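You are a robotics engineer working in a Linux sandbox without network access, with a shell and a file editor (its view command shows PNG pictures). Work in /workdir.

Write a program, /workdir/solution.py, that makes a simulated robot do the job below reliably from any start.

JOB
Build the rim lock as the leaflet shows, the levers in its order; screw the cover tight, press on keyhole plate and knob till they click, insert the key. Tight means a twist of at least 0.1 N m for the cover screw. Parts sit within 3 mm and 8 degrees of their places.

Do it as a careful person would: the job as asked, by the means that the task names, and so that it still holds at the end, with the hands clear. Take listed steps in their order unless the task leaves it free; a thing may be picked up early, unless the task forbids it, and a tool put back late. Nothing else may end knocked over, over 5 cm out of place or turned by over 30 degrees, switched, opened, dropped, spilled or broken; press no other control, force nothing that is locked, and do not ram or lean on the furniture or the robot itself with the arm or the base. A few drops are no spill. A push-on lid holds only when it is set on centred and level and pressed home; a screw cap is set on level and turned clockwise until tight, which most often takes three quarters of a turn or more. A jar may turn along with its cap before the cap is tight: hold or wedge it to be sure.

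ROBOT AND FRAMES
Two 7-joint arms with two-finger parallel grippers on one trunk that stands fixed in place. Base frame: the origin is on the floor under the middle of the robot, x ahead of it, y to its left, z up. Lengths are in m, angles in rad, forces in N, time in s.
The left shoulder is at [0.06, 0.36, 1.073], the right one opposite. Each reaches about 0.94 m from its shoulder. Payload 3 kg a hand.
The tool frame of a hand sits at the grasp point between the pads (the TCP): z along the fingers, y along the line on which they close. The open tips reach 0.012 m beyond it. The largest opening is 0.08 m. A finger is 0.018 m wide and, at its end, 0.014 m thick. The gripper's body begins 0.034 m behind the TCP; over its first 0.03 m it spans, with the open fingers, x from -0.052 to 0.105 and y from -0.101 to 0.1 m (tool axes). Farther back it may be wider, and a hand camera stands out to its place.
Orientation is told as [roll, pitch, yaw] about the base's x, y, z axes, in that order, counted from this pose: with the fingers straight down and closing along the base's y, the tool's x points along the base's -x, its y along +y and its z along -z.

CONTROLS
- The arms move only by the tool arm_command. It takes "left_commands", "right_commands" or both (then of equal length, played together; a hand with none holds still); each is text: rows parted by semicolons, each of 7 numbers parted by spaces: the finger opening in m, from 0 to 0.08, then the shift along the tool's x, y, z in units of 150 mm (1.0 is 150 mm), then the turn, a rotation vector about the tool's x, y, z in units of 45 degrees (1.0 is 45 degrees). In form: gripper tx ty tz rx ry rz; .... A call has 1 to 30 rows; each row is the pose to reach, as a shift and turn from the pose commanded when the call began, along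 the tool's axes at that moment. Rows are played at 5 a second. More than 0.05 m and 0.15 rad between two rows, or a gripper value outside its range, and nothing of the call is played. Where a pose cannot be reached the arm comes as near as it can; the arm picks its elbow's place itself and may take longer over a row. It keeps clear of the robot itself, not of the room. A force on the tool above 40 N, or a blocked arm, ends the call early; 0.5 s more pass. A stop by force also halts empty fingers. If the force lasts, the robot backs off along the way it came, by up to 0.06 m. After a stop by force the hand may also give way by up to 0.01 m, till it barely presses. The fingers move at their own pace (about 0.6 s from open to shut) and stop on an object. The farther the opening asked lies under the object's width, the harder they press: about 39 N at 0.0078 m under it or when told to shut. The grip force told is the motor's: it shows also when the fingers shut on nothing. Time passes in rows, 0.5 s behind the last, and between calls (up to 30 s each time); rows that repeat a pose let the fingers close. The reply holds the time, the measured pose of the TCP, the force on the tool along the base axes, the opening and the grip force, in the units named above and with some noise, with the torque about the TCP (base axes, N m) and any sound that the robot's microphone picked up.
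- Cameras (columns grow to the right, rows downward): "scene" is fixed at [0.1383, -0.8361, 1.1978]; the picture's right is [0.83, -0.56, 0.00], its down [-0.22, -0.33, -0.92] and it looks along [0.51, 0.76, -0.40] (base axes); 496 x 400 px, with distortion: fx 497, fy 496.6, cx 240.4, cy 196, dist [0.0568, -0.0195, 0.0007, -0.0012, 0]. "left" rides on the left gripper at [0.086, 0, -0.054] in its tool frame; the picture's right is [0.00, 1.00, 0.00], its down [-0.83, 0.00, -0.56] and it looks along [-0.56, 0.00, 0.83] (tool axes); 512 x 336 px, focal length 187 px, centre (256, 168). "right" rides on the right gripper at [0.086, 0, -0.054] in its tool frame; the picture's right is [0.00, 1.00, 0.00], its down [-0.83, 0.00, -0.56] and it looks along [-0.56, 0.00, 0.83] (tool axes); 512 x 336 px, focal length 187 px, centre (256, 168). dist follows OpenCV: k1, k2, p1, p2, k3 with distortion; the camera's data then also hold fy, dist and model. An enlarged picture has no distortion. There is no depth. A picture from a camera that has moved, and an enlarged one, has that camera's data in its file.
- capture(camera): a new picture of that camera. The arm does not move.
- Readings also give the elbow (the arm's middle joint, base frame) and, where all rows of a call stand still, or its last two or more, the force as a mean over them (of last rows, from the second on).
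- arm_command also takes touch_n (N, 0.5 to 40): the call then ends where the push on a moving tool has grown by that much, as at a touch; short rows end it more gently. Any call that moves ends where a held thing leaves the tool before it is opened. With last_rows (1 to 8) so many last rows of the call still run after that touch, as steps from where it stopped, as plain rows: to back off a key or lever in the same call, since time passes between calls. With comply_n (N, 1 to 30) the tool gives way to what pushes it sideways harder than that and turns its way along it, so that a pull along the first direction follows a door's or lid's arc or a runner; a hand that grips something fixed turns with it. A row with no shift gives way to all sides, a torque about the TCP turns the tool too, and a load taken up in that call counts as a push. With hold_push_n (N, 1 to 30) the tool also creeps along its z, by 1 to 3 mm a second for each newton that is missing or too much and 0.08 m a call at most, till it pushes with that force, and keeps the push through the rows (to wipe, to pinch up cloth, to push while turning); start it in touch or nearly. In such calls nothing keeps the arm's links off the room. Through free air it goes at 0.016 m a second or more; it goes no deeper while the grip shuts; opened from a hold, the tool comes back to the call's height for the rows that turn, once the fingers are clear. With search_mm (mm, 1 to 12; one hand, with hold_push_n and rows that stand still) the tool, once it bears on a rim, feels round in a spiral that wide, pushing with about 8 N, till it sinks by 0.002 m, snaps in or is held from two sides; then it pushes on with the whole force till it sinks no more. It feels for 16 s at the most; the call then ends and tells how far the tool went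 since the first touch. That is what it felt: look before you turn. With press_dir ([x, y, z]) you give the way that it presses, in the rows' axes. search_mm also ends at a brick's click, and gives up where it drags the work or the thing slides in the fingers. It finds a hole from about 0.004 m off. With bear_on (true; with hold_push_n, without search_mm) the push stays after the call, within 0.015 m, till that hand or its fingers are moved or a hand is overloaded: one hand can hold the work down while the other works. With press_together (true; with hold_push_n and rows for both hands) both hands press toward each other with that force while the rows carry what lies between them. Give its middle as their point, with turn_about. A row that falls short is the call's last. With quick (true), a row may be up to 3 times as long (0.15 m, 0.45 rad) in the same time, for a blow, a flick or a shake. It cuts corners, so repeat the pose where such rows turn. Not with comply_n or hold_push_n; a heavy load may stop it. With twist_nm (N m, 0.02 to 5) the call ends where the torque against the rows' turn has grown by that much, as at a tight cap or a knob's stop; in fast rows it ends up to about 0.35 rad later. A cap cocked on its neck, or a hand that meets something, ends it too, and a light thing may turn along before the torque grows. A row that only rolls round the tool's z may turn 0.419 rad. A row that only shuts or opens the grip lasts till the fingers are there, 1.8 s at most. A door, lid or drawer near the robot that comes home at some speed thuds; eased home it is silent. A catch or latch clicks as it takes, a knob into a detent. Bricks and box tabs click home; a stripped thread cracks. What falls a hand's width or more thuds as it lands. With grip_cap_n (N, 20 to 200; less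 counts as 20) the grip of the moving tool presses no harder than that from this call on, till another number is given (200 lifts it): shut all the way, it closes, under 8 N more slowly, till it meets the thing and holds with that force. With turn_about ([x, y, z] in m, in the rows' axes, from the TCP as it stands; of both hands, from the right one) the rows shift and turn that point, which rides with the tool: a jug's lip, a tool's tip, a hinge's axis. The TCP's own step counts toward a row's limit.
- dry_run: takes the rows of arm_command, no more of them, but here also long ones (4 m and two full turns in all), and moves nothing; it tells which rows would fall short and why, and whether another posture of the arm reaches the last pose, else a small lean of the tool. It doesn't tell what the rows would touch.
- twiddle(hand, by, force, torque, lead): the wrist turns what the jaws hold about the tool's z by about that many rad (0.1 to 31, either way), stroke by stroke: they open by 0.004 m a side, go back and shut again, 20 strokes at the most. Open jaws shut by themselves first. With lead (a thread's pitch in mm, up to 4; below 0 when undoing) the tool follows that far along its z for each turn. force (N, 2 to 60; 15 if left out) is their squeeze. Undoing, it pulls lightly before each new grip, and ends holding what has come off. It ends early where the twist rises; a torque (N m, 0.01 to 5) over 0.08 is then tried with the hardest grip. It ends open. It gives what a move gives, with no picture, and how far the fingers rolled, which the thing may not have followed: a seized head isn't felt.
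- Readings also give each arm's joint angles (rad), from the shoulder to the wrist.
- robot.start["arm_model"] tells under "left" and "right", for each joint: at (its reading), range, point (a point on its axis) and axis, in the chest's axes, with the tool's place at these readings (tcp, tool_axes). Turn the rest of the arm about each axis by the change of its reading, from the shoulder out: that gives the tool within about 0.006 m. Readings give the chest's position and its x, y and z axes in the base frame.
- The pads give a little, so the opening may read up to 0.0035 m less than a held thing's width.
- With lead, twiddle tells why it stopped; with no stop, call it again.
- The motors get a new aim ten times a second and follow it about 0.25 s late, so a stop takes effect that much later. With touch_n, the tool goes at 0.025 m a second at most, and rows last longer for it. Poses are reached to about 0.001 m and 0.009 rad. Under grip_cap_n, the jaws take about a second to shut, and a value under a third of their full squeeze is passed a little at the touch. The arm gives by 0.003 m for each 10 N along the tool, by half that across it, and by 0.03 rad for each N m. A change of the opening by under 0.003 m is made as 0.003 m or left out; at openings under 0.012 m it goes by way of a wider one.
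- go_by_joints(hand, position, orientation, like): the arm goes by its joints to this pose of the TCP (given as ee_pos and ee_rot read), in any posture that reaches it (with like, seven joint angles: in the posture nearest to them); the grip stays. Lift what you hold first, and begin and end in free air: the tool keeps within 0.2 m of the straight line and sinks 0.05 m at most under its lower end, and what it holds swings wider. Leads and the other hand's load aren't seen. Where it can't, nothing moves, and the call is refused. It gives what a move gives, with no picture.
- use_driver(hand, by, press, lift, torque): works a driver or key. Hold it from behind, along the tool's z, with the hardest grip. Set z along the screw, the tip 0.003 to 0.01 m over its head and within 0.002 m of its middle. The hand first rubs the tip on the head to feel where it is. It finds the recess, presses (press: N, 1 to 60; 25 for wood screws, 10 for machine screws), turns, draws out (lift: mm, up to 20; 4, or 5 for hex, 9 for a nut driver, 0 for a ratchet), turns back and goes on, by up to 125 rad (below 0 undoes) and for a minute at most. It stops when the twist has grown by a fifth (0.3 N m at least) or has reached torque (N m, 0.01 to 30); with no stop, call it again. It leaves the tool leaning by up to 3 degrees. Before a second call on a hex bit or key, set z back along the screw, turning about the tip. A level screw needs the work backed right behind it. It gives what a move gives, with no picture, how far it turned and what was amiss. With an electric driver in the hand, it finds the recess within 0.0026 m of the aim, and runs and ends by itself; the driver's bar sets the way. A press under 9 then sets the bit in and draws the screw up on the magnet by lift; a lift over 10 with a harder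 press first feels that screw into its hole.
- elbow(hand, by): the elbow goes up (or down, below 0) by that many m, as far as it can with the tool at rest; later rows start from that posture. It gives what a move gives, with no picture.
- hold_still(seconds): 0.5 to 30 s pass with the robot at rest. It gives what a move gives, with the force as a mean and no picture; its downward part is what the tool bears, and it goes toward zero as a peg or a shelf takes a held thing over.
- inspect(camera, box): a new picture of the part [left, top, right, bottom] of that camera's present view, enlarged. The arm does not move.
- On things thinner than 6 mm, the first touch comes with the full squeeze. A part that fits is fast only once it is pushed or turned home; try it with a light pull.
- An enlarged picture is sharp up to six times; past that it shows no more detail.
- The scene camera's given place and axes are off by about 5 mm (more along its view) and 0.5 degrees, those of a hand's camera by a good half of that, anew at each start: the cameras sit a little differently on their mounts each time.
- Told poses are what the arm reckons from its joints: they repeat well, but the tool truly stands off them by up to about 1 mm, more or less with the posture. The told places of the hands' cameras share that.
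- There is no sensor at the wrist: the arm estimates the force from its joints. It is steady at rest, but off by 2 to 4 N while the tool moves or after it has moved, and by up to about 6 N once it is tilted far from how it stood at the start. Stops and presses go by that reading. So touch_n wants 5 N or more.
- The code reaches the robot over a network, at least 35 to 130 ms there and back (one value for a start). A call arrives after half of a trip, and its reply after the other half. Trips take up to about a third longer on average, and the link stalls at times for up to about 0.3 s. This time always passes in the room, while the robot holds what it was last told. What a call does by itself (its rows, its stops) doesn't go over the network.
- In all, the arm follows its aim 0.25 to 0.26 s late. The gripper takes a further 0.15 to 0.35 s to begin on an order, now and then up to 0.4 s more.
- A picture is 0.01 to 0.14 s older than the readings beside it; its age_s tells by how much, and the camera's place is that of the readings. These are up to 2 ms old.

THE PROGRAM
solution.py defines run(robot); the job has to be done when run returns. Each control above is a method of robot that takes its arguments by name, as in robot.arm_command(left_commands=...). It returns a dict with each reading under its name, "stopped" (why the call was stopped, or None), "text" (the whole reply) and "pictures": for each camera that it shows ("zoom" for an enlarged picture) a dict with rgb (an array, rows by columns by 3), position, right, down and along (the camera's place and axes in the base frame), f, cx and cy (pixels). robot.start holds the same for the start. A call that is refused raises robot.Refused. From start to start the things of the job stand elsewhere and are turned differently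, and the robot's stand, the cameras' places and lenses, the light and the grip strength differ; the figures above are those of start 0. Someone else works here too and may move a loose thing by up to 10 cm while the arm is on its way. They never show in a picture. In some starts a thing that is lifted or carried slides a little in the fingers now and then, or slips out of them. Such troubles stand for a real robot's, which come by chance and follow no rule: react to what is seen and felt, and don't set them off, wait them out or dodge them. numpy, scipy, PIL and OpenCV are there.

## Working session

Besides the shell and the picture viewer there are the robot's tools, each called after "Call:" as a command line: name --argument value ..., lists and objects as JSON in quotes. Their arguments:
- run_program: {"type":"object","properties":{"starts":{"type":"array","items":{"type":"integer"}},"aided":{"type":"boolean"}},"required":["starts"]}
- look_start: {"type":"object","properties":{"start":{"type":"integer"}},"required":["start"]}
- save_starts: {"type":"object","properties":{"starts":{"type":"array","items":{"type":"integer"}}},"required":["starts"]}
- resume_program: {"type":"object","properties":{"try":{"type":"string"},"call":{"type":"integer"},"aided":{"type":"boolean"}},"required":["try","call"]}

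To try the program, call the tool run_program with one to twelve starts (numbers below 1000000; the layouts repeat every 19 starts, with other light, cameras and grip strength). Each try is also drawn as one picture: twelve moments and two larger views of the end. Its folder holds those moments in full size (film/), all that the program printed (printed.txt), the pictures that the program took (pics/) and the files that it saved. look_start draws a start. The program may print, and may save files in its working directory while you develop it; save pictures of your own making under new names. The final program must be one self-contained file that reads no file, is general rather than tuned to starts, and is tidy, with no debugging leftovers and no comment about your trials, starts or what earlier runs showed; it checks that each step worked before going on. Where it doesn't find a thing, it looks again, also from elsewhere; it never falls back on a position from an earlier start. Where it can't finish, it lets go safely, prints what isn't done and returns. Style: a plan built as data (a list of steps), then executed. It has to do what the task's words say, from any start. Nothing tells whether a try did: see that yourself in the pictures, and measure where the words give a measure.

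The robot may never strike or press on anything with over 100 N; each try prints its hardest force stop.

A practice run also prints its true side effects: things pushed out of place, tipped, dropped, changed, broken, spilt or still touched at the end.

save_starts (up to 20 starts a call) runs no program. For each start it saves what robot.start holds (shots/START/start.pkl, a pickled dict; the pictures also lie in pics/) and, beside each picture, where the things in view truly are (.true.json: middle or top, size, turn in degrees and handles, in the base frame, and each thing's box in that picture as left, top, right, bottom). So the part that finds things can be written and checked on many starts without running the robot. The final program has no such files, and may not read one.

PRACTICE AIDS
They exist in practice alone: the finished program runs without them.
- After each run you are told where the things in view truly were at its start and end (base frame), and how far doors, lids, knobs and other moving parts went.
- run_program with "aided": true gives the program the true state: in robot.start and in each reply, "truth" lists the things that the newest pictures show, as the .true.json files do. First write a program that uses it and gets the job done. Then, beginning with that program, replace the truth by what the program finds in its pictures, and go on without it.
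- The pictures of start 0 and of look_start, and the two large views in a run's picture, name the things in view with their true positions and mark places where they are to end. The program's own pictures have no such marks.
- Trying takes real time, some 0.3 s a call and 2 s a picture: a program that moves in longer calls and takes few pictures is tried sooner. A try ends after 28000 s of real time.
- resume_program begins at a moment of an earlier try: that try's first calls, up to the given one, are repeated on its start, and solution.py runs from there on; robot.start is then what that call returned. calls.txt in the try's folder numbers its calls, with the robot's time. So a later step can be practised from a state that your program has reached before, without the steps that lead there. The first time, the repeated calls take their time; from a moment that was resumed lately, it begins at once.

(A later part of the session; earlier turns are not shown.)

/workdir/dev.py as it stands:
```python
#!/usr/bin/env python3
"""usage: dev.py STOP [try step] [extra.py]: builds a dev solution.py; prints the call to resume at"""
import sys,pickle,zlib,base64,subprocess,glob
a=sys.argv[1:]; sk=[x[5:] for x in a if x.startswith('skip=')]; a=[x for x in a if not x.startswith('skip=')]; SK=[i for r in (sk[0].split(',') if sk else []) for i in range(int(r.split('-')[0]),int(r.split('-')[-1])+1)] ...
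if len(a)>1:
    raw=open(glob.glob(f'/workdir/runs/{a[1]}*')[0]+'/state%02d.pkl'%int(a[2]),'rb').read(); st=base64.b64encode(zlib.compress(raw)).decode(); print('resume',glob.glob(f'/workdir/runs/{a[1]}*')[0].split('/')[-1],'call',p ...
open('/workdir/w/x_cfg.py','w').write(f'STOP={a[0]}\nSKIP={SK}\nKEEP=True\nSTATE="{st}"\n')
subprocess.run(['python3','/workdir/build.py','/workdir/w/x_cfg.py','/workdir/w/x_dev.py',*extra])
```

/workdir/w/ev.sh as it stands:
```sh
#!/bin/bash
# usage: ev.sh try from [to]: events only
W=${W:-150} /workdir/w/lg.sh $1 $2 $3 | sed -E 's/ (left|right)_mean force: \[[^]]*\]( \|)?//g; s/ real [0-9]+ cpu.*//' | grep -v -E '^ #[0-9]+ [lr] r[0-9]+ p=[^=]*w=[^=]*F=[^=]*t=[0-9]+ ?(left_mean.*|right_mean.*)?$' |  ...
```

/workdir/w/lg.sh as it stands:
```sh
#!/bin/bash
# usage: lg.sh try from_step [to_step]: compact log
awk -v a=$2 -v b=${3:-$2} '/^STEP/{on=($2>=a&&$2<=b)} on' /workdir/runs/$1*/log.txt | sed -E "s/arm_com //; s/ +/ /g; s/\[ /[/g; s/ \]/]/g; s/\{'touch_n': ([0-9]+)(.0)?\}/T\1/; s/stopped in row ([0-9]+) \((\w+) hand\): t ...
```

```bash
cd /workdir; W=200 X="spot|view_lock" w/ev.sh 031_start35 17 | head -40; W=200 w/lg.sh 031_start35 17 | sed -n 1,60p | grep -v fit
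```

```text
STEP 17 tighten the first screw
 #637 r r6 T12 p=[702.1 -129. 795.8] w=18.9 F=[-0.9 2. 1.3] t=1023 
 #638 r r11 T5 p=[702.7 -128.7 781.6] w=18.9 F=[-0.7 2.5 4.2] t=1026 
 TRUE cover screw [702. -130. 769.] -19.0 0
 #640 twiddle r r1 {'hand': 'right', 'by': 30.787608005179976, 'force': 15, 'torque': 0.2, 'lead': 0.05} p=[701.7 -130.1 781.7] w=17.8 F=[-1.5 1.8 0.5] t=1097 fingers rolled: 17.488 | strokes: 8
 stopped= None ['stopped', 'text', 't', 'chest position', 'chest axes', 'fingers rolled', 'strokes', 'truth', 'pictures'] [-0.1, -0.11, -0.19]
 fit184 screw_gap screw p=[701.75 -130.45 761.16] yaw -83.9 tilt 0.3 share 0.71 n 158 d0=[-0.13 -0.35 -0.25] [-0.17 0.35 0.]
 #648 r r5 T12 p=[702.4 -130. 795.] w=17.8 F=[-1.4 1.9 0.4] t=1108 
 #649 r r11 T5 p=[702.6 -130.4 781.4] w=17.8 F=[-0.7 1.5 0.9] t=1110 TOUCH@11
 TRUE cover screw [702. -131. 766.] 12.0 0
 #651 twiddle r r1 {'hand': 'right', 'by': 30.787608005179976, 'force': 15, 'torque': 0.2, 'lead': 0.05} p=[702.1 -130.7 781.5] w=17.8 F=[-2.4 4. 1.1] t=1172 fingers rolled: 18.326 | strokes: 7
 stopped= None ['stopped', 'text', 't', 'chest position', 'chest axes', 'fingers rolled', 'strokes', 'truth', 'pictures'] [-0.34, -0.19, -0.03]
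 fit187 screw_gap screw p=[701.75 -131.6 758.19] yaw -83.8 tilt 0.6 share 0.73 n 128 d0=[0.2 0.35 -3.15] [0.14 0.73 0.]
 #660 r r5 T12 p=[702.6 -131.5 794.9] w=17.8 F=[-0.2 2.7 2.1] t=1185 
 #661 r r11 T5 p=[702.7 -131.4 781.5] w=17.8 F=[-3. 1.2 3.1] t=1187 TOUCH@11
 TRUE cover screw [702. -131. 765.] -79.0 0
 #663 twiddle r r1 {'hand': 'right', 'by': 30.787608005179976, 'force': 15, 'torque': 0.2, 'lead': 0.05} p=[702.4 -131.3 782.7] w=17.3 F=[-1.4 2. 0.8] t=1255 fingers rolled: 18.326 | strokes: 7
 stopped= None ['stopped', 'text', 't', 'chest position', 'chest axes', 'fingers rolled', 'strokes', 'truth', 'pictures'] [-0.13, -0.03, -0.12]
 fit190 screw_gap screw p=[701.9 -131.84 757.74] yaw -83.6 tilt 0.8 share 0.75 n 129 d0=[0.16 0.37 -3.41] [0.31 0.84 0.]
 #672 r r5 T12 p=[702.7 -131.5 795.8] w=17.3 F=[-2.8 1.6 -0.2] t=1268 
 #673 r r11 T5 p=[703. -131.6 783.] w=17.3 F=[-0.3 0. 2.7] t=1270 TOUCH@9
 #675 twiddle r r1 {'hand': 'right', 'by': 30.787608005179976, 'force': 15, 'torque': 0.2, 'lead': 0.05} p=[702.2 -131.7 783.4] w=16.5 F=[-2.2 2.3 1.] t=1332 fingers rolled: 12.217 | strokes: 7
 stopped= None ['stopped', 'text', 't', 'chest position', 'chest axes', 'fingers rolled', 'strokes', 'truth', 'pictures'] [-0.32, -0.13, -0.24]
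 fit193 screw_gap screw p=[702.25 -132.54 757.76] yaw -83.5 tilt 0.5 share 0.70 n 128 d0=[0.18 0.41 -3.4] [0.45 0.38 -0.]
 #684 r r5 T12 p=[702. -132. 795.2] w=19.4 F=[-1.8 1.4 4.9] t=1345 
 #685 r r11 T5 p=[702.7 -131.9 781.4] w=19.4 F=[-1.1 0.9 1.6] t=1347 TOUCH@11
 #687 twiddle r r1 {'hand': 'right', 'by': 30.787608005179976, 'force': 15, 'torque': 0.2, 'lead': 0.05} p=[702.8 -131.3 782.8] w=17.0 F=[-3.3 1.9 0.] t=1416 fingers rolled: 14.591 | strokes: 7
 stopped= None ['stopped', 'text', 't', 'chest position', 'chest axes', 'fingers rolled', 'strokes', 'truth', 'pictures'] [-0.16, -0.29, -0.16]
 fit196 screw_gap screw p=[702.67 -131.36 757.69] yaw -83.1 tilt 0.7 share 0.83 n 148 d0=[0.07 0.24 -3.34] [-0.56 0.39 -0.]
 #695 r r5 T12 p=[703.7 -131.6 795.2] w=20.0 F=[0.1 3. 2.2] t=1426 
 #696 r r11 T5 p=[704. -131.6 781.5] w=20.0 F=[-0.1 1.7 3.1] t=1429 TOUCH@11
 #698 twiddle r r1 {'hand': 'right', 'by': 30.787608005179976, 'force': 15, 'torque': 0.2, 'lead': 0.05} p=[702.5 -132.6 783.] w=17.3 F=[-1.1 2.1 0.9] t=1492 fingers rolled: 18.5 | strokes: 7
 stopped= None ['stopped', 'text', 't', 'chest position', 'chest axes', 'fingers rolled', 'strokes', 'truth', 'pictures'] [-0.18, -0.09, -0.09]
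 fit199 screw_gap screw p=[702.24 -133.19 757.71] yaw -83.2 tilt 0.4 share 0.71 n 130 d0=[0.23 0.39 -3.41] [0.3 0.29 -0.]
PRINT tighten the first screw: the first screw did not get tight
 #707 r r5 T12 p=[702.5 -132.2 794.7] w=17.3 F=[-0.7 -0.8 1.3] t=1505 
 #708 r r11 T5 p=[702.8 -132.4 781.6] w=17.3 F=[-0.7 1.8 2.4] t=1507 TOUCH@11
 #710 twiddle r r1 {'hand': 'right', 'by': 30.787608005179976, 'force': 15, 'torque': 0.2, 'lead': 0.05} p=[703.4 -132.3 783.2] w=17.3 F=[0.1 1.5 1.1] t=1570 fingers rolled: 18.5 | strokes: 7
 stopped= None ['stopped', 'text', 't', 'chest position', 'chest axes', 'fingers rolled', 'strokes', 'truth', 'pictures'] [-0.22, -0.02, -0.08]
 fit202 screw_gap screw p=[702.96 -133.76 757.79] yaw -82.8 tilt 0.5 share 0.71 n 129 d0=[0.24 0.45 -3.44] [0.46 0.27 -0.]
STEP 17 tighten the first screw real 1673 cpu 110 {'arm_command': 1285, 'inspect': 226, 'capture': 15}
 #635 r r6 p=[702.1 -128.7 819.6] w=10.8 F=[-1.9 3. 0.] t=1020
 #636 r r1 p=[702.1 -128.8 819.6] w=18.9 F=[-1.9 2.7 0.] t=1021
 #637 r r6 T12 p=[702.1 -129. 795.8] w=18.9 F=[-0.9 2. 1.3] t=1023 
 #638 r r11 T5 p=[702.7 -128.7 781.6] w=18.9 F=[-0.7 2.5 4.2] t=1026 
 #639 r r2 p=[702.6 -128.9 783.6] w=18.9 F=[-0.6 3.7 -0.5] t=1027 
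 TRUE cover screw [702. -130. 769.] -19.0 0
 #640 twiddle r r1 {'hand': 'right', 'by': 30.787608005179976, 'force': 15, 'torque': 0.2, 'lead': 0.05} p=[701.7 -130.1 781.7] w=17.8 F=[-1.5 1.8 0.5] t=1097 fingers rolled: 17.488 | strokes: 8
 stopped= None ['stopped', 'text', 't', 'chest position', 'chest axes', 'fingers rolled', 'strokes', 'truth', 'pictures'] [-0.1, -0.11, -0.19]
 #641 r r5 p=[701.3 -129.9 811.4] w=17.8 F=[-1.3 1.2 1.6] t=1099 
 #646 r r20 p=[702.3 -130.7 811.4] w=17.8 F=[-0.7 1.9 1.] t=1105
 #647 r r1 p=[702.3 -130.7 811.4] w=17.8 F=[-0.7 1.9 1.] t=1106
 #648 r r5 T12 p=[702.4 -130. 795.] w=17.8 F=[-1.4 1.9 0.4] t=1108 
 #649 r r11 T5 p=[702.6 -130.4 781.4] w=17.8 F=[-0.7 1.5 0.9] t=1110 TOUCH@11
 #650 r r2 p=[702.6 -130.3 781.4] w=17.8 F=[-0.6 1.6 1.] t=1112 
 TRUE cover screw [702. -131. 766.] 12.0 0
 #651 twiddle r r1 {'hand': 'right', 'by': 30.787608005179976, 'force': 15, 'torque': 0.2, 'lead': 0.05} p=[702.1 -130.7 781.5] w=17.8 F=[-2.4 4. 1.1] t=1172 fingers rolled: 18.326 | strokes: 7
 stopped= None ['stopped', 'text', 't', 'chest position', 'chest axes', 'fingers rolled', 'strokes', 'truth', 'pictures'] [-0.34, -0.19, -0.03]
 #652 r r5 p=[701.9 -131.1 811.1] w=17.8 F=[-0.4 2.8 -0.3] t=1174 
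 #657 r r20 p=[702.9 -131.6 811.1] w=17.8 F=[-1.4 3.8 0.] t=1180 
 #658 r r7 p=[702.6 -131.5 811.7] w=17.8 F=[-1.1 3.2 1.4] t=1182
 #659 r r1 p=[702.6 -131.5 811.7] w=17.8 F=[-1.2 3.1 1.3] t=1183
 #660 r r5 T12 p=[702.6 -131.5 794.9] w=17.8 F=[-0.2 2.7 2.1] t=1185 
 #661 r r11 T5 p=[702.7 -131.4 781.5] w=17.8 F=[-3. 1.2 3.1] t=1187 TOUCH@11
 #662 r r2 p=[702.8 -131.4 781.5] w=17.8 F=[-3. 1.3 3.] t=1188 
 TRUE cover screw [702. -131. 765.] -79.0 0
 #663 twiddle r r1 {'hand': 'right', 'by': 30.787608005179976, 'force': 15, 'torque': 0.2, 'lead': 0.05} p=[702.4 -131.3 782.7] w=17.3 F=[-1.4 2. 0.8] t=1255 fingers rolled: 18.326 | strokes: 7
 stopped= None ['stopped', 'text', 't', 'chest position', 'chest axes', 'fingers rolled', 'strokes', 'truth', 'pictures'] [-0.13, -0.03, -0.12]
 #664 r r5 p=[702.9 -131.6 812.6] w=17.3 F=[0.4 2.8 -1.] t=1257 
 #669 r r20 p=[702.4 -130.9 813.3] w=17.3 F=[-1. 3.8 -0.3] t=1264 
 #670 r r7 p=[703.2 -131.5 813.4] w=17.3 F=[-2. 1. 0.5] t=1266
 #671 r r1 p=[703.2 -131.5 813.4] w=17.3 F=[-1.9 0.9 0.7] t=1266
 #672 r r5 T12 p=[702.7 -131.5 795.8] w=17.3 F=[-2.8 1.6 -0.2] t=1268 
 #673 r r11 T5 p=[703. -131.6 783.] w=17.3 F=[-0.3 0. 2.7] t=1270 TOUCH@9
 #674 r r2 p=[703. -131.6 784.2] w=17.3 F=[-0.2 0.4 2.7] t=1271 
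 #675 twiddle r r1 {'hand': 'right', 'by': 30.787608005179976, 'force': 15, 'torque': 0.2, 'lead': 0.05} p=[702.2 -131.7 783.4] w=16.5 F=[-2.2 2.3 1.] t=1332 fingers rolled: 12.217 | strokes: 7
 stopped= None ['stopped', 'text', 't', 'chest position', 'chest axes', 'fingers rolled', 'strokes', 'truth', 'pictures'] [-0.32, -0.13, -0.24]
 #676 r r5 p=[702.1 -131.7 813.6] w=16.5 F=[-0.9 2.5 -0.5] t=1333 
 #681 r r20 p=[701.6 -131.7 813.3] w=16.5 F=[-3.1 1.1 0.3] t=1339 
 #682 r r9 p=[702.1 -132.1 813.4] w=16.5 F=[-0.9 3.4 0.7] t=1342
 #683 r r1 p=[702.1 -132.1 813.4] w=19.4 F=[-0.6 3. 0.7] t=1343
 #684 r r5 T12 p=[702. -132. 795.2] w=19.4 F=[-1.8 1.4 4.9] t=1345 
 #685 r r11 T5 p=[702.7 -131.9 781.4] w=19.4 F=[-1.1 0.9 1.6] t=1347 TOUCH@11
 #686 r r2 p=[702.7 -131.7 781.4] w=19.4 F=[-1.1 1. 1.4] t=1348 
 #687 twiddle r r1 {'hand': 'right', 'by': 30.787608005179976, 'force': 15, 'torque': 0.2, 'lead': 0.05} p=[702.8 -131.3 782.8] w=17.0 F=[-3.3 1.9 0.] t=1416 fingers rolled: 14.591 | strokes: 7
 stopped= None ['stopped', 'text', 't', 'chest position', 'chest axes', 'fingers rolled', 'strokes', 'truth', 'pictures'] [-0.16, -0.29, -0.16]
 #688 r r5 p=[702.5 -132.1 812.9] w=17.0 F=[-0.4 2.4 0.9] t=1418 
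```

```bash
cd /workdir; W=260 w/lg.sh 031_start25 16 17 | grep -v -E "view_lock" | sed -n 8,48p; echo; W=260 w/lg.sh 031_start33 16 17 | grep -v -E "view_lock" | sed -n 12,36p
```

```text
 #602 r r1 p=[612. -324.3 771.7] w=9.6 F=[0.1 0.6 3.5] t=920
 #603 r r12 p=[706.3 -122.7 818.5] w=9.6 F=[1.1 -0.5 -1.] t=923
 #604 r r6 T12 p=[706.7 -122.8 796.] w=9.6 F=[0.9 -1.2 -0.3] t=925
 #605 l r7 p=[553.1 61.2 853.1] w=79.9 F=[0.6 -0.2 -1.5] t=927
 fit185 in_hand screw p=[706.84 -123.35 772.89] yaw 138.3 tilt 0.4 share 0.83 n 119 d0=[-0.01 1.09 0.42] [0.77 -0.01 -0.]
 #610 r r3 p=[706.7 -121.8 792.3] w=9.6 F=[1.8 0. 0.3] t=930
 #611 r r3 p=[706.9 -122.1 792.9] w=9.6 F=[-0.4 0.4 -1.3] t=931
 #612 r r6 T7 p=[706.9 -122.2 786.7] w=9.6 F=[1.6 0.1 0.1] t=933 TOUCH@6
 #613 r r1 p=[706.9 -122.2 786.6] w=11.5 F=[1.8 0.1 0.2] t=935
 #614 r r5 p=[707.1 -122.8 816.7] w=11.5 F=[0.2 -2.1 -2.2] t=936
 fit188 sits screw p=[707.37 -122.59 763.38] yaw 138.5 tilt 0.6 share 0.76 n 178 d0=[-0.37 0.21 -0.34] [0.68 -0.04 -0.]
STEP 17 tighten the first screw real 1500 cpu 96 {'arm_command': 1145, 'inspect': 216, 'capture': 19}
 #619 r r6 p=[707. -122.8 816.7] w=11.5 F=[1.2 0. -1.] t=940
 #620 r r1 p=[707. -122.8 816.7] w=18.5 F=[1. -0.2 -1.] t=941
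 #621 r r6 T12 p=[706.9 -123.1 793.8] w=18.5 F=[1.3 0.3 0.8] t=942
 #622 r r11 T5 p=[706.5 -123.2 780.7] w=18.5 F=[1.7 -0.1 1.1] t=945 TOUCH@11
 #623 r r2 p=[706.6 -123.2 780.7] w=18.5 F=[2. 0.1 0.5] t=946
 TRUE copper link [783. -55. 756.] -101.0 0
 #624 twiddle r r1 {'hand': 'right', 'by': 30.787608005179976, 'force': 15, 'torque': 0.2, 'lead': 0.05} p=[706.3 -123.5 780.6] w=10.3 F=[1. -0.5 -0.9] t=958 stopped: the force on the tool passed its limit at 40 N (the readings are from after the stop); the co
 stopped= the force on the tool passed its limit at 40 N (the readings are from after the stop); the commanded pose is now the measured one ['stopped', 'text', 't', 'chest position', 'chest axes', 'stops so far', 'fingers rolled', 'strokes', 'truth', 'pictures
 #625 r r5 p=[706.5 -123.6 810.9] w=10.3 F=[0.4 -1.1 -3.2] t=959
 fit191 screw_gap screw p=[706.67 -122.01 762.73] yaw -101.1 tilt 0.2 share 0.70 n 164 d0=[-0.53 0.01 2.28] [-0.17 0.23 0.]
 #630 r r20 p=[706.2 -122.6 810.3] w=10.3 F=[1.9 -0.7 -1.6] t=966
 #631 r r1 p=[706.2 -122.4 810.4] w=10.3 F=[1.8 -0.6 -1.7] t=967
 #632 r r1 p=[706.2 -122.4 810.4] w=19.4 F=[1.8 -0.6 -1.7] t=968
 #633 r r5 T12 p=[705.7 -123.1 794.6] w=19.4 F=[1.8 -0.8 -0.9] t=969
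 #634 r r11 T5 p=[706.6 -122.8 780.7] w=19.4 F=[0.1 -0.6 -0.6] t=972 TOUCH@11
 #635 r r2 p=[706.7 -122.8 780.8] w=19.4 F=[0.1 -0.6 -0.7] t=973
 #636 twiddle r r1 {'hand': 'right', 'by': 30.787608005179976, 'force': 15, 'torque': 0.2, 'lead': 0.05} p=[705. -122.7 781.4] w=17.8 F=[-0.1 -0.4 -2.7] t=1033 fingers rolled: 11.886 | strokes: 8
 stopped= None ['stopped', 'text', 't', 'chest position', 'chest axes', 'stops so far', 'fingers rolled', 'strokes', 'truth', 'pictures'] [0.35, 0.14, 0.1]
 #637 r r5 p=[705.5 -123.7 811.1] w=17.8 F=[0.5 0.5 -1.6] t=1034
 fit194 screw_gap screw p=[706.53 -122.27 760.46] yaw -101.2 tilt 0.1 share 0.70 n 159 d0=[-0.49 0.13 0.16] [0. 0.12 -0.]
 #642 r r20 p=[705.8 -123.7 811.1] w=17.8 F=[1. 0.1 -0.9] t=1041
 #643 r r7 p=[705.6 -123.7 811.2] w=17.8 F=[0.6 -0.7 -1.] t=1043
 #644 r r1 p=[705.6 -123.7 811.1] w=17.8 F=[0.7 -0.6 -1.] t=1044
 #645 r r5 T12 p=[706.1 -123.7 793.6] w=17.8 F=[1.3 -0.8 0.1] t=1045
 #646 r r11 T5 p=[706.4 -124.1 780.7] w=17.8 F=[0.6 -0.1 -0.4] t=1048 TOUCH@11
 #647 r r2 p=[706.4 -123.8 780.8] w=17.8 F=[0.5 -0.1 -0.7] t=1049
 #648 twiddle r r1 {'hand': 'right', 'by': 30.787608005179976, 'force': 15, 'torque': 0.2, 'lead': 0.05} p=[705.5 -123.8 780.6] w=17.5 F=[-0.2 -0.4 -0.3] t=1118 fingers rolled: 11.065 | strokes: 9
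 stopped= None ['stopped', 'text', 't', 'chest position', 'chest axes', 'stops so far', 'fingers rolled', 'strokes', 'truth', 'pictures'] [0.27, -0.04, 0.14]
 #649 r r5 p=[705.1 -123.9 810.7] w=17.5 F=[0.7 -1.1 -2.1] t=1119

 fit169 in_hand screw p=[728.97 -133.42 773.] yaw 136.8 tilt 1.3 share 0.82 n 117 d0=[0.34 1.12 -0.05] [1.25 -0.04 -0.]
 #584 r r3 p=[729.8 -131.5 793.6] w=9.2 F=[0.2 1. 0.2] t=903 
 #585 r r3 p=[729.3 -130.8 793.] w=9.2 F=[-0.6 1.7 0.2] t=904 
 #586 r r3 p=[728.9 -131.2 793.9] w=9.2 F=[-1.2 1.2 -1.1] t=905 
 #587 r r3 p=[729.7 -130.8 793.8] w=9.2 F=[-0.2 -1. -1.3] t=907 
 #588 r r3 p=[729.9 -131.3 793.7] w=9.2 F=[-1.1 0.6 -0.5] t=908 
 #589 r r3 p=[729.4 -130.9 793.6] w=9.2 F=[-1.1 0.5 -0.5] t=909 
 #590 r r6 T7 p=[729.3 -130.8 787.1] w=9.2 F=[0.1 -0.9 0.9] t=911 TOUCH@6
 #591 r r1 p=[729.3 -130.8 787.1] w=11.3 F=[0. -0.8 1.2] t=912
 #592 r r5 p=[729. -131.4 817.2] w=11.3 F=[-1.9 0.4 -0.5] t=914 
 fit172 sits screw p=[729.2 -131.77 763.72] yaw 136.8 tilt 0.8 share 0.75 n 178 d0=[0.42 0.02 -0.51] [0.65 0.23 0.]
STEP 17 tighten the first screw real 1442 cpu 92 {'arm_command': 1103, 'inspect': 199, 'capture': 19}
 #597 r r6 p=[727.7 -131.4 817.2] w=11.3 F=[-1.1 0.4 -1.3] t=917
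 #598 r r1 p=[727.8 -131.4 817.2] w=19.2 F=[-0.9 0.4 -1.3] t=918
 #599 r r6 T12 p=[728.4 -131.2 794.8] w=19.2 F=[-1.4 -0.3 0.6] t=920 
 #600 r r11 T5 p=[728.4 -131.2 781.1] w=19.2 F=[-0.7 0.2 0.9] t=923 TOUCH@11
 #601 r r2 p=[728.4 -131.1 781.1] w=19.2 F=[-0.7 0.4 0.5] t=924 
 TRUE rim lock case [747. -81. 758.] -90.0 0
 TRUE dead bolt [733. -100. 756.] -90.0 0
 TRUE red lever [733. -87. 750.] -90.0 0
 TRUE yellow lever [733. -87. 753.] -90.0 0
 TRUE green lever [733. -87. 756.] -90.0 0
 TRUE white lever [733. -87. 759.] -90.0 0
 TRUE bevelled latch [772. -119. 755.] -90.0 0
 TRUE brass follower [781. -32. 756.] -92.0 0
```

```bash
cd /workdir; grep -E "TRUE rim lock case|STEP 1[5-9]" runs/031_start33/log.txt | cut -c1-80; grep -E "TRUE rim lock case|STEP 1[5-9]" runs/031_start35/log.txt | cut -c1-80;  grep -E "TRUE rim lock case|STEP 1[5-9]" runs/031_start24/log.txt | cut -c1-80; cat runs/031_start33/printed.txt | cut -c1-120 | uniq -c
```

```text
    TRUE rim lock case [808. -62. 758.] -88.0 0
    TRUE rim lock case [768. -79. 758.] -88.0 0
STEP 15 fit the cover real 1312 cpu 85 {'arm_command': 999, 'inspect': 180, 'cap
STEP 16 fit the first screw real 1380 cpu 90 {'arm_command': 1053, 'inspect': 18
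STEP 17 tighten the first screw real 1442 cpu 92 {'arm_command': 1103, 'inspect'
    TRUE rim lock case [747. -81. 758.] -90.0 0
STEP 18 fit the second screw real 9663 cpu 140 {'arm_command': 1781, 'inspect': 
STEP 19 tighten the second screw real 9730 cpu 145 {'arm_command': 1835, 'inspec
    TRUE rim lock case [761. -67. 758.] -84.0 0
    TRUE rim lock case [737. -76. 758.] -84.0 0
STEP 15 fit the cover real 1519 cpu 97 {'arm_command': 1167, 'inspect': 204, 'ca
STEP 16 fit the first screw real 1603 cpu 107 {'arm_command': 1226, 'inspect': 2
STEP 17 tighten the first screw real 1673 cpu 110 {'arm_command': 1285, 'inspect
STEP 18 fit the second screw real 15596 cpu 189 {'arm_command': 2412, 'inspect':
STEP 19 tighten the second screw real 15652 cpu 193 {'arm_command': 2457, 'inspe
    TRUE rim lock case [806. -89. 758.] -94.0 0
    TRUE rim lock case [ 765. -104.  758.] -94.0 0
STEP 15 fit the cover real 1455 cpu 72 {'arm_command': 1179, 'inspect': 164, 'ca
STEP 16 fit the first screw real 1521 cpu 77 {'arm_command': 1230, 'inspect': 17
STEP 17 tighten the first screw real 1609 cpu 81 {'arm_command': 1303, 'inspect'
STEP 18 fit the second screw real 3109 cpu 88 {'arm_command': 1401, 'inspect': 1
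STEP 19 tighten the second screw real 3184 cpu 91 {'arm_command': 1462, 'inspect
      1 fit the bolt: the bolt slipped out of the left hand
      1 fit the bolt: the bolt is not where it was
      1 fit lever 4: the blue lever slipped out of the right hand
      6 fit lever 4: no way to take the blue lever
      1 FAILED 13
      1 tighten the first screw: the lock is not where it was
      3 tighten the first screw: the first screw did not get tight
      7 fit the rose: the right arm was stopped on its way
      1 FAILED 23
      1 while standing back: the right arm was stopped on its way
      1 end 18:18 11173 s
```

View /workdir/runs/031_start33/film.png

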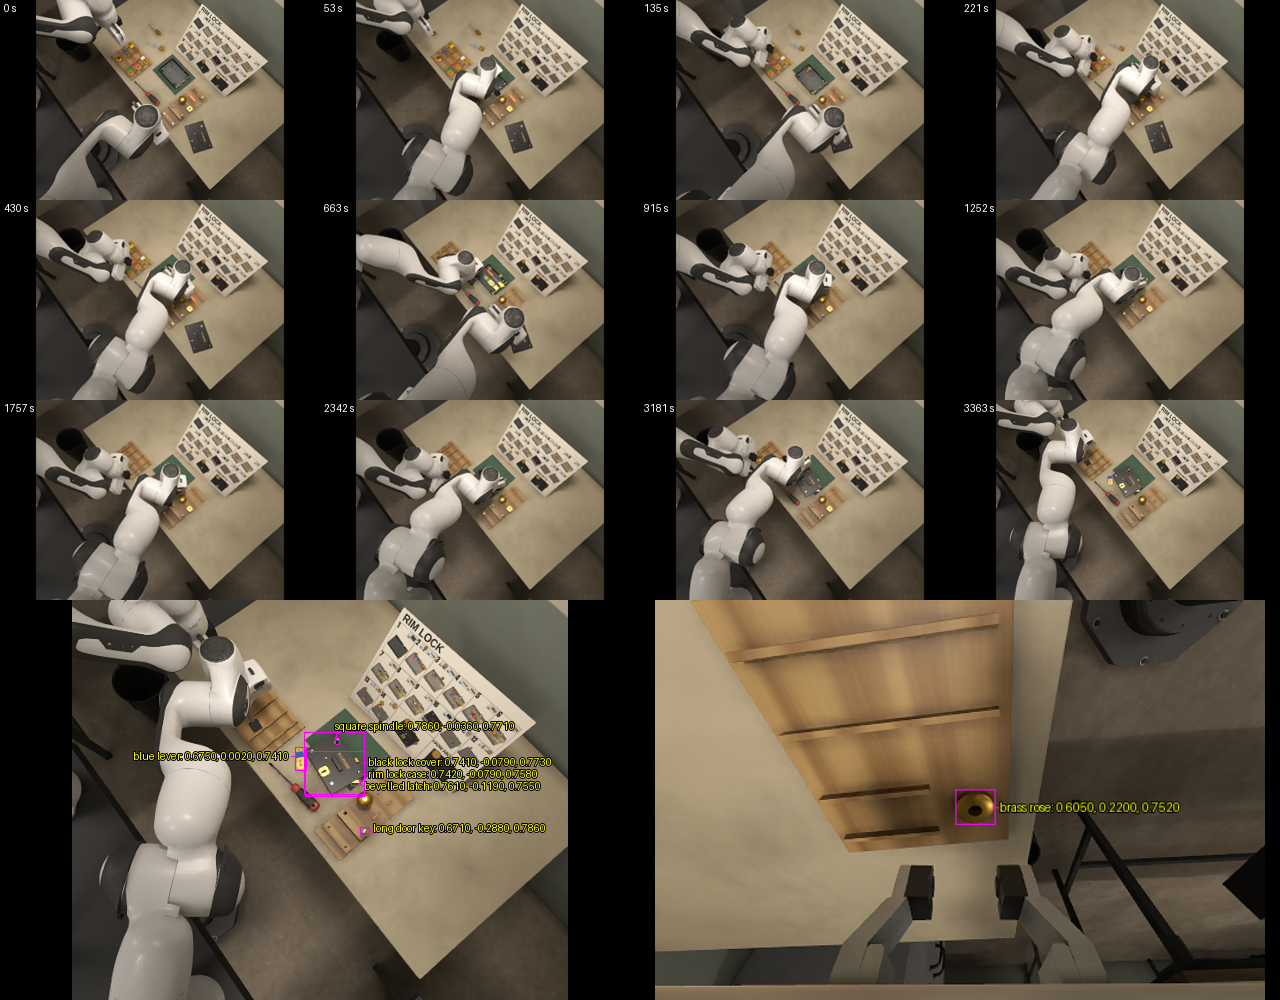

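```bash
cd /workdir; W=170 X="spot|view_lock|TRUE (rim|brass|bev|snib|dead|red|yel|gre|blu|whi|copper|square|long|cover|black|key|door)" w/ev.sh 031_start24 7 | sed -E 's/ d0=.*//' | head -90
```

```text
STEP 7 fit the spring
 #182 r r11 T12 p=[832.6 -251.9 800.8] w=30.1 F=[-0.6 -3.3 0.8] t=272 
 fit29 check spring p=[832.88 -251.66 754.98] yaw -90.0 tilt 0.1 share 0.89 n 39
 #185 r r9 T7 p=[832.9 -251.5 770.4] w=15.2 F=[-0.2 -1.9 2.7] t=276 
 TRUE latch spring [788. -76. 785.] -93.0 2
 TRUE latch spring [788. -76. 764.] -93.0 2
 #189 r r6 T12 p=[787.9 -75.4 775.1] w=6.5 F=[-1.2 -3.5 0.3] t=286 
 fit32 in_hand spring p=[787.35 -77.09 761.18] yaw -93.2 tilt 5.9 share 0.77 n 43
 TRUE latch spring [789. -75. 762.] -94.0 6
 TRUE latch spring [789. -74. 759.] -94.0 6
 TRUE latch spring [789. -75. 751.] -94.0 6
 #201 r r9 T7 p=[788.7 -76. 762.4] w=6.5 F=[0.7 -1.8 2.1] t=301 TOUCH@9
 TRUE latch spring [789. -74. 763.] -94.0 6
 TRUE latch spring [834. -251. 785.] -90.0 6
 TRUE latch spring [834. -251. 765.] -90.0 6
 #205 r r5 T12 p=[833.7 -251.8 776.3] w=6.5 F=[-1.4 -3.2 2.1] t=311 
 TRUE latch spring [834. -250. 760.] -90.0 6
 #206 r r6 T7 p=[833.5 -251.4 771.4] w=6.5 F=[-2.9 -2.4 6.1] t=313 
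 TRUE latch spring [833. -250. 759.] -90.0 0
PRINT fit the spring: the spring did not go into its place
 #212 r r2 T12 p=[833.7 -252.2 800.1] w=30.4 F=[-1. -3.3 1.4] t=321 
 fit33 check spring p=[833.02 -249.89 754.95] yaw -89.8 tilt 0.1 share 0.91 n 40
 #215 r r9 T7 p=[833.1 -250.4 770.7] w=15.5 F=[0.7 -0.4 3.8] t=325 
 TRUE latch spring [789. -75. 786.] -93.0 1
 TRUE latch spring [789. -76. 764.] -93.0 1
 #218 r r6 T12 p=[788.7 -75.8 775.9] w=6.5 F=[0.2 -1.9 2.] t=330 
 fit36 in_hand spring p=[788.68 -77.92 760.67] yaw -93.2 tilt 0.2 share 0.75 n 44
 TRUE latch spring [787. -73. 757.] -94.0 2
 TRUE latch spring [788. -73. 760.] -94.0 2
 TRUE latch spring [789. -73. 757.] -94.0 2
 #230 r r9 T7 p=[788.8 -73.7 768.6] w=6.5 F=[-0.2 -1.7 3.1] t=345 TOUCH@6
 TRUE latch spring [788. -74. 763.] -94.0 2
 TRUE latch spring [832. -248. 785.] -90.0 2
 TRUE latch spring [832. -248. 766.] -90.0 2
 #234 r r5 T12 p=[832. -248.1 777.3] w=6.5 F=[-2.1 -2.4 0.3] t=355 
 TRUE latch spring [833. -248. 760.] -90.0 2
 #235 r r6 T7 p=[832.8 -248.7 771.1] w=6.5 F=[-0.9 -1.8 5.1] t=357 
PRINT fit the spring: the spring did not go into its place
 #241 r r2 T12 p=[832.5 -250.2 800.6] w=30.4 F=[-1. -2.4 1.1] t=364 
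 fit37 check spring p=[831.52 -248.36 754.97] yaw -90.1 tilt 0.1 share 0.95 n 37
 #244 r r9 T7 p=[832. -249.3 771.1] w=15.5 F=[-1. -2.9 2.3] t=368 
 TRUE latch spring [789. -76. 786.] -94.0 1
 TRUE latch spring [788. -75. 764.] -94.0 1
 #247 r r6 T12 p=[788. -76.3 776.2] w=6.5 F=[-2.4 -2.3 2.3] t=374 
 fit40 in_hand spring p=[787.91 -78.44 762.08] yaw -93.4 tilt 6.2 share 0.80 n 45
 TRUE latch spring [788. -74. 763.] -94.0 6
 fit43 in_hand spring p=[787.76 -74.08 760.16] yaw -93.8 tilt 1.3 share 0.88 n 52
 TRUE latch spring [789. -75. 760.] -94.0 4
 TRUE latch spring [790. -76. 751.] -94.0 4
 #264 r r9 T7 p=[789.3 -77.3 762.7] w=6.5 F=[-1. -2. 1.9] t=392 TOUCH@9
 TRUE latch spring [790. -75. 763.] -94.0 4
 TRUE latch spring [832. -249. 785.] -91.0 4
 TRUE latch spring [832. -248. 765.] -91.0 4
 #268 r r5 T12 p=[832. -250. 776.7] w=6.5 F=[0.2 -1.3 1.2] t=402 
 TRUE latch spring [832. -248. 760.] -91.0 4
 #269 r r6 T7 p=[832. -250.1 771.7] w=6.5 F=[1.1 -1.9 1.9] t=404 TOUCH@6
 TRUE latch spring [832. -248. 759.] -90.0 0
PRINT fit the spring: the spring did not go into its place
 #274 r r2 T12 p=[832. -248.6 800.] w=30.4 F=[-1.6 -2. 1.1] t=411 
 fit44 check spring p=[831.23 -248.15 754.99] yaw -90.5 tilt 0.1 share 0.86 n 37
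 #277 r r9 T7 p=[832. -248.2 771.5] w=15.5 F=[-0.3 0.1 1.3] t=415 
 TRUE latch spring [789. -76. 785.] -93.0 0
 TRUE latch spring [789. -76. 764.] -93.0 0
 #280 r r6 T12 p=[788.6 -75.9 777.1] w=6.5 F=[-0.9 -1.3 -1.9] t=420 
 fit47 in_hand spring p=[788.12 -75.75 760.75] yaw -93.4 tilt 0.5 share 0.76 n 44
 TRUE latch spring [789. -76. 761.] -94.0 0
 TRUE latch spring [789. -75. 750.] -94.0 0
 #292 r r9 T7 p=[789.2 -75.1 763.1] w=6.5 F=[0.2 -2.1 2.7] t=436 TOUCH@9
 fit50 sits spring p=[788.67 -75.5 746.19] yaw -93.6 tilt 0.3 share 0.83 n 34
```

```bash
cd /workdir; for s in 25 28 30 32; do echo == $s; W=150 X="spot|view_lock|TRUE (rim|brass|bev|snib|dead|red|yel|gre|blu|whi|copper|square|long|cover|black|key|door)|T12" w/ev.sh 031_start$s 7 | sed -E 's/ d0=.*//; s/latch spring//; s/ t=[0-9]+//' | head -32; done
```

```text
== 25
STEP 7 fit the spring
 fit29 check spring p=[838.22 -267. 754.4] yaw -90.9 tilt 0.1 share 0.93 n 41
 #158 r r9 T7 p=[837. -267.1 770.3] w=15.1 F=[1.7 0.4 -0.5] 
 TRUE  [784. -54. 784.] -102.0 2
 TRUE  [784. -55. 764.] -101.0 2
 fit32 in_hand spring p=[784.06 -61.74 760.2] yaw -101.4 tilt 5.2 share 0.89 n 41
 TRUE  [785. -49. 763.] -101.0 6
 fit35 in_hand spring p=[784.42 -56.11 759.03] yaw -101.5 tilt 0.9 share 0.81 n 38
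 #179 r r9 T7 p=[785.6 -53.9 773.4] w=6.5 F=[1. -1. -2.4] TOUCH@4
 TRUE  [839. -260. 783.] -91.0 5
 TRUE  [838. -260. 766.] -91.0 5
 TRUE  [838. -260. 759.] -91.0 5
 #184 r r6 T7 p=[838.2 -263.6 770.] w=6.5 F=[0. -0.2 0.1] TOUCH@6
 TRUE  [838. -260. 758.] -91.0 11
PRINT fit the spring: the spring did not go into its place
 fit36 check spring p=[839.03 -267.02 754.45] yaw -91.6 tilt 0.0 share 0.80 n 35
 #191 r r9 T7 p=[837.6 -267.8 771.] w=15.6 F=[1.4 0.8 0.7] 
 TRUE  [838. -260. 758.] -90.0 32
 TRUE  [839. -260. 758.] -85.0 31
PRINT fit the spring: the fingers did not shut on the spring
PRINT fit the spring: no way to take the spring
PRINT fit the spring: the spring was not found
PRINT fit the spring: no way to take the spring
PRINT fit the spring: no way to take the spring
PRINT fit the spring: no way to take the spring
PRINT FAILED 7
== 28
STEP 7 fit the spring
 fit99 check spring p=[847.52 -226.2 755.38] yaw -90.3 tilt 0.2 share 0.93 n 41
 #281 r r9 T7 p=[847.7 -226.1 770.6] w=15.2 F=[1.6 -0.5 0.3] 
 TRUE  [760. -37. 784.] -92.0 0
 TRUE  [760. -37. 764.] -92.0 0
 fit102 in_hand spring p=[759.15 -39.96 761.42] yaw -92.4 tilt 4.7 share 0.75 n 42
 TRUE  [762. -36. 763.] -92.0 5
 #297 r r9 T7 p=[762.6 -36. 773.6] w=6.3 F=[-0.2 -3.4 0.4] TOUCH@3
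 TRUE  [760. -35. 762.] -92.0 5
 TRUE  [847. -223. 785.] -90.0 5
 TRUE  [848. -223. 765.] -90.0 5
 TRUE  [848. -223. 760.] -90.0 5
 #302 r r6 T7 p=[848.2 -224.5 771.4] w=6.3 F=[1.1 -0.8 0.1] TOUCH@6
 TRUE  [848. -223. 759.] -90.0 0
PRINT fit the spring: the spring did not go into its place
 fit103 check spring p=[846.67 -223.68 755.27] yaw -90.6 tilt 0.1 share 0.93 n 37
 #310 r r9 T7 p=[847.3 -223.5 771.4] w=15.5 F=[0.5 -1. -0.6] 
 TRUE  [761. -37. 785.] -92.0 2
 TRUE  [760. -37. 764.] -92.0 2
 fit106 in_hand spring p=[759.94 -37.24 760.2] yaw -92.0 tilt 0.5 share 0.71 n 41
 TRUE  [760. -37. 760.] -92.0 2
 TRUE  [761. -37. 750.] -92.0 2
 #320 r r9 T7 p=[760.9 -37.4 762.1] w=6.3 F=[1.2 -2.2 1.7] 
 fit109 sits spring p=[760.02 -37.79 746.3] yaw -91.3 tilt 8.4 share 0.86 n 31
PRINT fit the spring: the spring does not sit right
 fit112 sits spring p=[759.8 -37.62 745.82] yaw -93.9 tilt 11.7 share 0.67 n 30
PRINT fit the spring: no way to take the spring
PRINT fit the spring: no way to take the spring
PRINT fit the spring: the spring was not found
PRINT fit the spring: no way to take the spring
 fit153 check spring p=[773.32 -144.56 769.67] yaw 89.8 tilt 0.4 share 0.57 n 25
 fit154 check spring p=[778.25 -133.56 766.99] yaw 85.7 tilt 25.4 share 0.68 n 26
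== 30
STEP 7 fit the spring
 fit29 check spring p=[832.74 -239.88 754.93] yaw -89.4 tilt 0.2 share 0.77 n 34
 #166 r r9 T7 p=[833.2 -240.6 770.4] w=15.1 F=[0.9 1.6 2.2] 
 TRUE  [764. -58. 786.] -82.0 0
 TRUE  [764. -58. 764.] -82.0 0
 fit32 in_hand spring p=[763.6 -58.54 760.28] yaw -81.6 tilt 1.1 share 0.65 n 39
 TRUE  [763. -58. 760.] -82.0 1
 TRUE  [763. -58. 752.] -82.0 1
 #177 r r9 T7 p=[763.3 -59. 763.7] w=6.5 F=[-1.5 0.9 2.1] TOUCH@8
 TRUE  [763. -57. 763.] -82.0 1
 fit35 in_hand spring p=[763.99 -60.67 762.08] yaw -81.2 tilt 12.7 share 0.71 n 44
 TRUE  [762. -55. 762.] -82.0 14
 fit38 in_hand spring p=[762.73 -57.61 759.76] yaw -81.6 tilt 0.7 share 0.67 n 40
 TRUE  [762. -55. 759.] -82.0 13
 TRUE  [762. -56. 755.] -82.0 13
 #190 r r9 T7 p=[762.5 -58.7 766.1] w=6.5 F=[0.4 0.1 3.] TOUCH@4
 TRUE  [762. -56. 761.] -82.0 13
 TRUE  [833. -237. 784.] -90.0 13
 TRUE  [833. -237. 765.] -90.0 13
 TRUE  [834. -237. 762.] -90.0 13
 #195 r r6 T7 p=[833.5 -239.6 772.9] w=6.5 F=[0.6 0.7 3.3] TOUCH@6
 TRUE  [834. -235. 759.] -90.0 0
PRINT fit the spring: the spring did not go into its place
 fit39 check spring p=[833.41 -235.08 754.8] yaw -90.5 tilt 0.2 share 0.93 n 40
 fit40 check spring p=[832.35 -234.94 754.76] yaw -91.4 tilt 0.2 share 0.77 n 30
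 #207 r r9 T7 p=[832.2 -236.1 771.2] w=15.4 F=[0.5 1. 3.8] 
 TRUE  [833. -235. 759.] -91.0 6
 TRUE  [758. -132. 780.] 31.0 5
 TRUE  [763. -58. 779.] 99.0 5
 TRUE  [762. -59. 764.] 99.0 5
 fit43 in_hand spring p=[762.68 -59.23 761.33] yaw -81.3 tilt 6.3 share 0.73 n 45
 TRUE  [763. -59. 760.] 98.0 7
== 32
STEP 7 fit the spring
 fit44 check spring p=[830.44 -241.87 755.24] yaw -87.9 tilt 0.1 share 0.95 n 38
 #230 r r9 T7 p=[830.2 -241.5 771.] w=15.0 F=[-0.4 -0.6 -1.3] 
 TRUE  [772. -38. 786.] -81.0 2
 TRUE  [772. -39. 765.] -81.0 2
 fit47 in_hand spring p=[772.6 -47.16 763.89] yaw -81.0 tilt 12.5 share 0.77 n 36
 TRUE  [769. -33. 763.] -81.0 13
 fit50 in_hand spring p=[770.48 -41.76 760.81] yaw -80.7 tilt 0.1 share 0.78 n 36
 #251 r r9 T7 p=[771.2 -38.2 772.9] w=6.6 F=[-3.5 -1.4 -0.4] TOUCH@3
 TRUE  [831. -233. 786.] -88.0 13
 TRUE  [831. -233. 764.] -88.0 13
 TRUE  [831. -234. 760.] -88.0 13
 #256 r r6 T7 p=[830.8 -237.7 770.7] w=6.6 F=[-1. -1.6 -3.5] TOUCH@6
 TRUE  [831. -235. 758.] -88.0 31
PRINT fit the spring: the spring did not go into its place
 fit51 check spring p=[830.5 -239.28 755.15] yaw -88.1 tilt 0.2 share 0.64 n 28
 fit52 check spring p=[830.4 -228.19 750.92] yaw -88.0 tilt 23.5 share 0.73 n 32
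 #263 r r9 T7 p=[830.5 -238.2 771.] w=15.6 F=[-1.2 1.6 -1.5] 
 TRUE  [770. -37. 785.] -80.0 32
 TRUE  [770. -37. 764.] -80.0 32
 fit55 in_hand spring p=[770.98 -46.22 766.36] yaw -81.1 tilt 5.5 share 0.78 n 35
 TRUE  [770. -33. 759.] -80.0 37
 fit58 in_hand spring p=[770.57 -40.48 763.6] yaw -80.8 tilt 5.9 share 0.81 n 34
 TRUE  [770. -34. 757.] -81.0 43
 fit61 in_hand spring p=[770.84 -41.82 761.37] yaw -81.3 tilt 0.2 share 0.88 n 35
 #288 r r9 T7 p=[771.1 -39.6 767.2] w=6.6 F=[-0.8 -2. -1.2] TOUCH@4
 TRUE  [831. -232. 786.] -88.0 36
 TRUE  [831. -232. 760.] -88.0 36
 #293 r r6 T7 p=[831.3 -237.5 770.9] w=6.6 F=[-0.1 -0.4 -1.] TOUCH@4
 TRUE  [831. -231. 770.] -88.0 36
PRINT fit the spring: the spring met something as it was laid down
 TRUE  [771. -34. 786.] -82.0 36
```

```bash
cd /workdir; for s in 26 27 29 31 33 34 35; do echo == $s; W=150 X="spot|view_lock|TRUE (rim|brass|bev|snib|dead|red|yel|gre|blu|whi|copper|square|long|cover|black|key|door)|T12" w/ev.sh 031_start$s 7 | sed -E 's/ d0=.*//; s/latch spring//; s/ t=[0-9]+//' | tail -n +5 | head -9; done; cat w/fits.py w/dev.py
```

```text
== 26
 TRUE  [765. -58. 764.] -89.0 2
 fit35 in_hand spring p=[764.85 -59.34 758.95] yaw -89.1 tilt 0.7 share 0.62 n 37
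 TRUE  [767. -59. 750.] -89.0 1
 #191 r r9 T7 p=[766.5 -58.7 761.] w=6.5 F=[-1.2 -0.3 2.2] 
 fit38 sits spring p=[765.39 -59.26 745.87] yaw -89.5 tilt 0.3 share 0.88 n 49
== 27
PRINT fit the spring: no way to take the spring
PRINT fit the spring: no way to take the spring
 fit74 check spring p=[793.94 -88.14 746.08] yaw 0.9 tilt 0.2 share 0.62 n 15
 fit75 check spring p=[791. -83.37 740.23] yaw 0.6 tilt 26.7 share 0.73 n 8
PRINT fit the spring: no way to take the spring
PRINT fit the spring: no way to take the spring
PRINT fit the spring: no way to take the spring
PRINT fit the spring: no way to take the spring
PRINT FAILED 7
== 29
 TRUE  [800. -60. 764.] -87.0 2
 fit100 in_hand spring p=[798.99 -57.89 759.08] yaw -86.8 tilt 1.2 share 0.73 n 44
 TRUE  [802. -61. 750.] -87.0 1
 #292 r r9 T7 p=[802. -61.6 761.3] w=6.5 F=[-2.3 0. -0.4] TOUCH@9
 fit103 sits spring p=[801.18 -61.42 746.25] yaw -86.9 tilt 0.8 share 0.64 n 29
== 31
 TRUE  [766. -35. 765.] -95.0 1
 fit86 in_hand spring p=[766.17 -33.76 760.46] yaw -95.3 tilt 0.9 share 0.69 n 41
 TRUE  [766. -36. 762.] -95.0 2
 TRUE  [766. -35. 750.] -95.0 2
 #248 r r9 T7 p=[766.3 -34.6 762.7] w=6.4 F=[0.7 0.9 3.7] 
 fit89 sits spring p=[765.35 -35.04 746.21] yaw -95.2 tilt 1.5 share 0.69 n 41
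== 33
 TRUE  [789. -48. 764.] -88.0 1
 fit32 in_hand spring p=[789.54 -49.72 758.68] yaw -88.1 tilt 0.4 share 0.73 n 44
 TRUE  [790. -48. 750.] -88.0 1
 #181 r r9 T7 p=[789.4 -49.9 760.6] w=6.5 F=[-3.9 0.8 2.3] 
 fit35 sits spring p=[790.09 -49.62 745.29] yaw -87.7 tilt 0.1 share 0.71 n 32
== 34
 TRUE  [785. -53. 784.] -107.0 1
 TRUE  [785. -53. 764.] -107.0 1
 fit48 in_hand spring p=[785.2 -55.17 759.68] yaw -106.3 tilt 0.7 share 0.67 n 40
 TRUE  [786. -54. 761.] -107.0 1
 TRUE  [786. -54. 750.] -107.0 1
 #213 r r9 T7 p=[785.3 -55.9 762.] w=6.7 F=[-3.3 -0.9 3.4] 
 fit51 sits spring p=[785.39 -55.28 746.04] yaw -106.2 tilt 0.2 share 0.76 n 28
== 35
 TRUE  [755. -44. 763.] -84.0 1
 fit50 in_hand spring p=[754.01 -43.22 758.82] yaw -84.0 tilt 0.9 share 0.60 n 36
 fit51 in_hand spring p=[754.6 -48.07 764.23] yaw -83.8 tilt 20.2 share 0.62 n 37
 fit52 in_hand spring p=[753.4 -43.22 759.17] yaw -84.4 tilt 1.4 share 0.65 n 40
 TRUE  [756. -44. 750.] -84.0 0
 #216 r r9 T7 p=[755.7 -42.5 762.4] w=6.5 F=[-0.8 -1.1 4.5] 
 fit55 sits spring p=[754.29 -43.19 745.75] yaw -84.1 tilt 0.5 share 0.78 n 38
from dev import *
rows=[[]]
for n in sys.argv[2:]:
    P,d=loadfit(sys.argv[1],int(n))
    for p in P:
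        im=draw(p,shape_of(d['name']),d['pose']); im=cv2.resize(im,(int(336*im.shape[1]/im.shape[0]),336),interpolation=cv2.INTER_AREA)
        cv2.putText(im,n,(4,16),0,.55,(0,255,255),1)
        if sum(i.shape[1] for i in rows[-1])+im.shape[1]>1560: rows.append([])
        rows[-1].append(im)
show(pad([pad(x,1) for x in rows if x],0),1560)
import sys,pickle,json,glob,time; sys.path.insert(0,'/workdir/src')
from h_plan import *
np.set_printoptions(suppress=True,linewidth=170,precision=2)
def pad(L,ax):
    m=max(i.shape[1-ax] for i in L)
    return np.concatenate([np.pad(i,[(0,m-i.shape[0]) if ax==1 else (0,0),(0,m-i.shape[1]) if ax==0 else (0,0),(0,0)]) for i in L],ax)
def show(im,w=1500,name='v'):
    k=min(1,w/im.shape[1],1400/im.shape[0]); cv2.imwrite(f'/workdir/w/{name}.png',cv2.resize(im,None,fx=k,fy=k,interpolation=cv2.INTER_AREA))
def bgr(p): return np.ascontiguousarray((255*(p.rgb[:,:,::-1]/255.)**0.75).astype(np.uint8))
def load(d):
    T=d['told']; p=Picture(dict(rgb=d['rgb'],f=d['f'],cx=d['c'][0]+.5,cy=d['c'][1]+.5,position=T[:3,3]/1000,right=T[:3,0],down=T[:3,1],along=T[:3,2]),d['D'])
    p.tool=p.told@inverse(MOUNT); p.blockers=fingers_at(p.tool,d['width']); return p
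def draw(p,sh,O,im=None,col=(0,0,255)):
    if im is None: im=bgr(p)
    for q in p.project(apply(O,p.edges_of(sh,O)[0])): cv2.circle(im,tuple((q*8).round().astype(int)),6,col,-1,cv2.LINE_AA,3)
    return im
def truth(s):
    d={}
    for f in glob.glob(f'/workdir/shots/{s%19}/pics/*.true.json'):
        for t in json.load(open(f))['things']: d[t['name']]=t
    return d
def loadfit(r,n):
    d=pickle.load(open(rundir(r)+'/fit%03d.pkl'%n,'rb')); P=[]
    for q in d['pics']:
        T=q['camera']; p=Picture(dict(rgb=cv2.imdecode(q['rgb'],1),f=q['f'],cx=q['c'][0]+.5,cy=q['c'][1]+.5,position=T[:3,3]/1000,right=T[:3,0],down=T[:3,1],along=T[:3,2]))
        p.blockers=[({'PALM':PALM,'FINGER':FINGER,'closed':CLOSED_CASE.shape}.get(n) or KINDS[n].shape,T) for n,T in q['blockers']]; P.append(p)
    return P,d
def rundir(r):
    r=str(r); return glob.glob(f'/workdir/runs/{r}_*')[0] if '_' not in r and len(r)==3 else glob.glob(f'/workdir/runs/{r}*')[0]
def shape_of(n): return CLOSED_CASE.shape if n=='closed' else next(k.shape for m,k in KINDS.items() if m.endswith(n))
```

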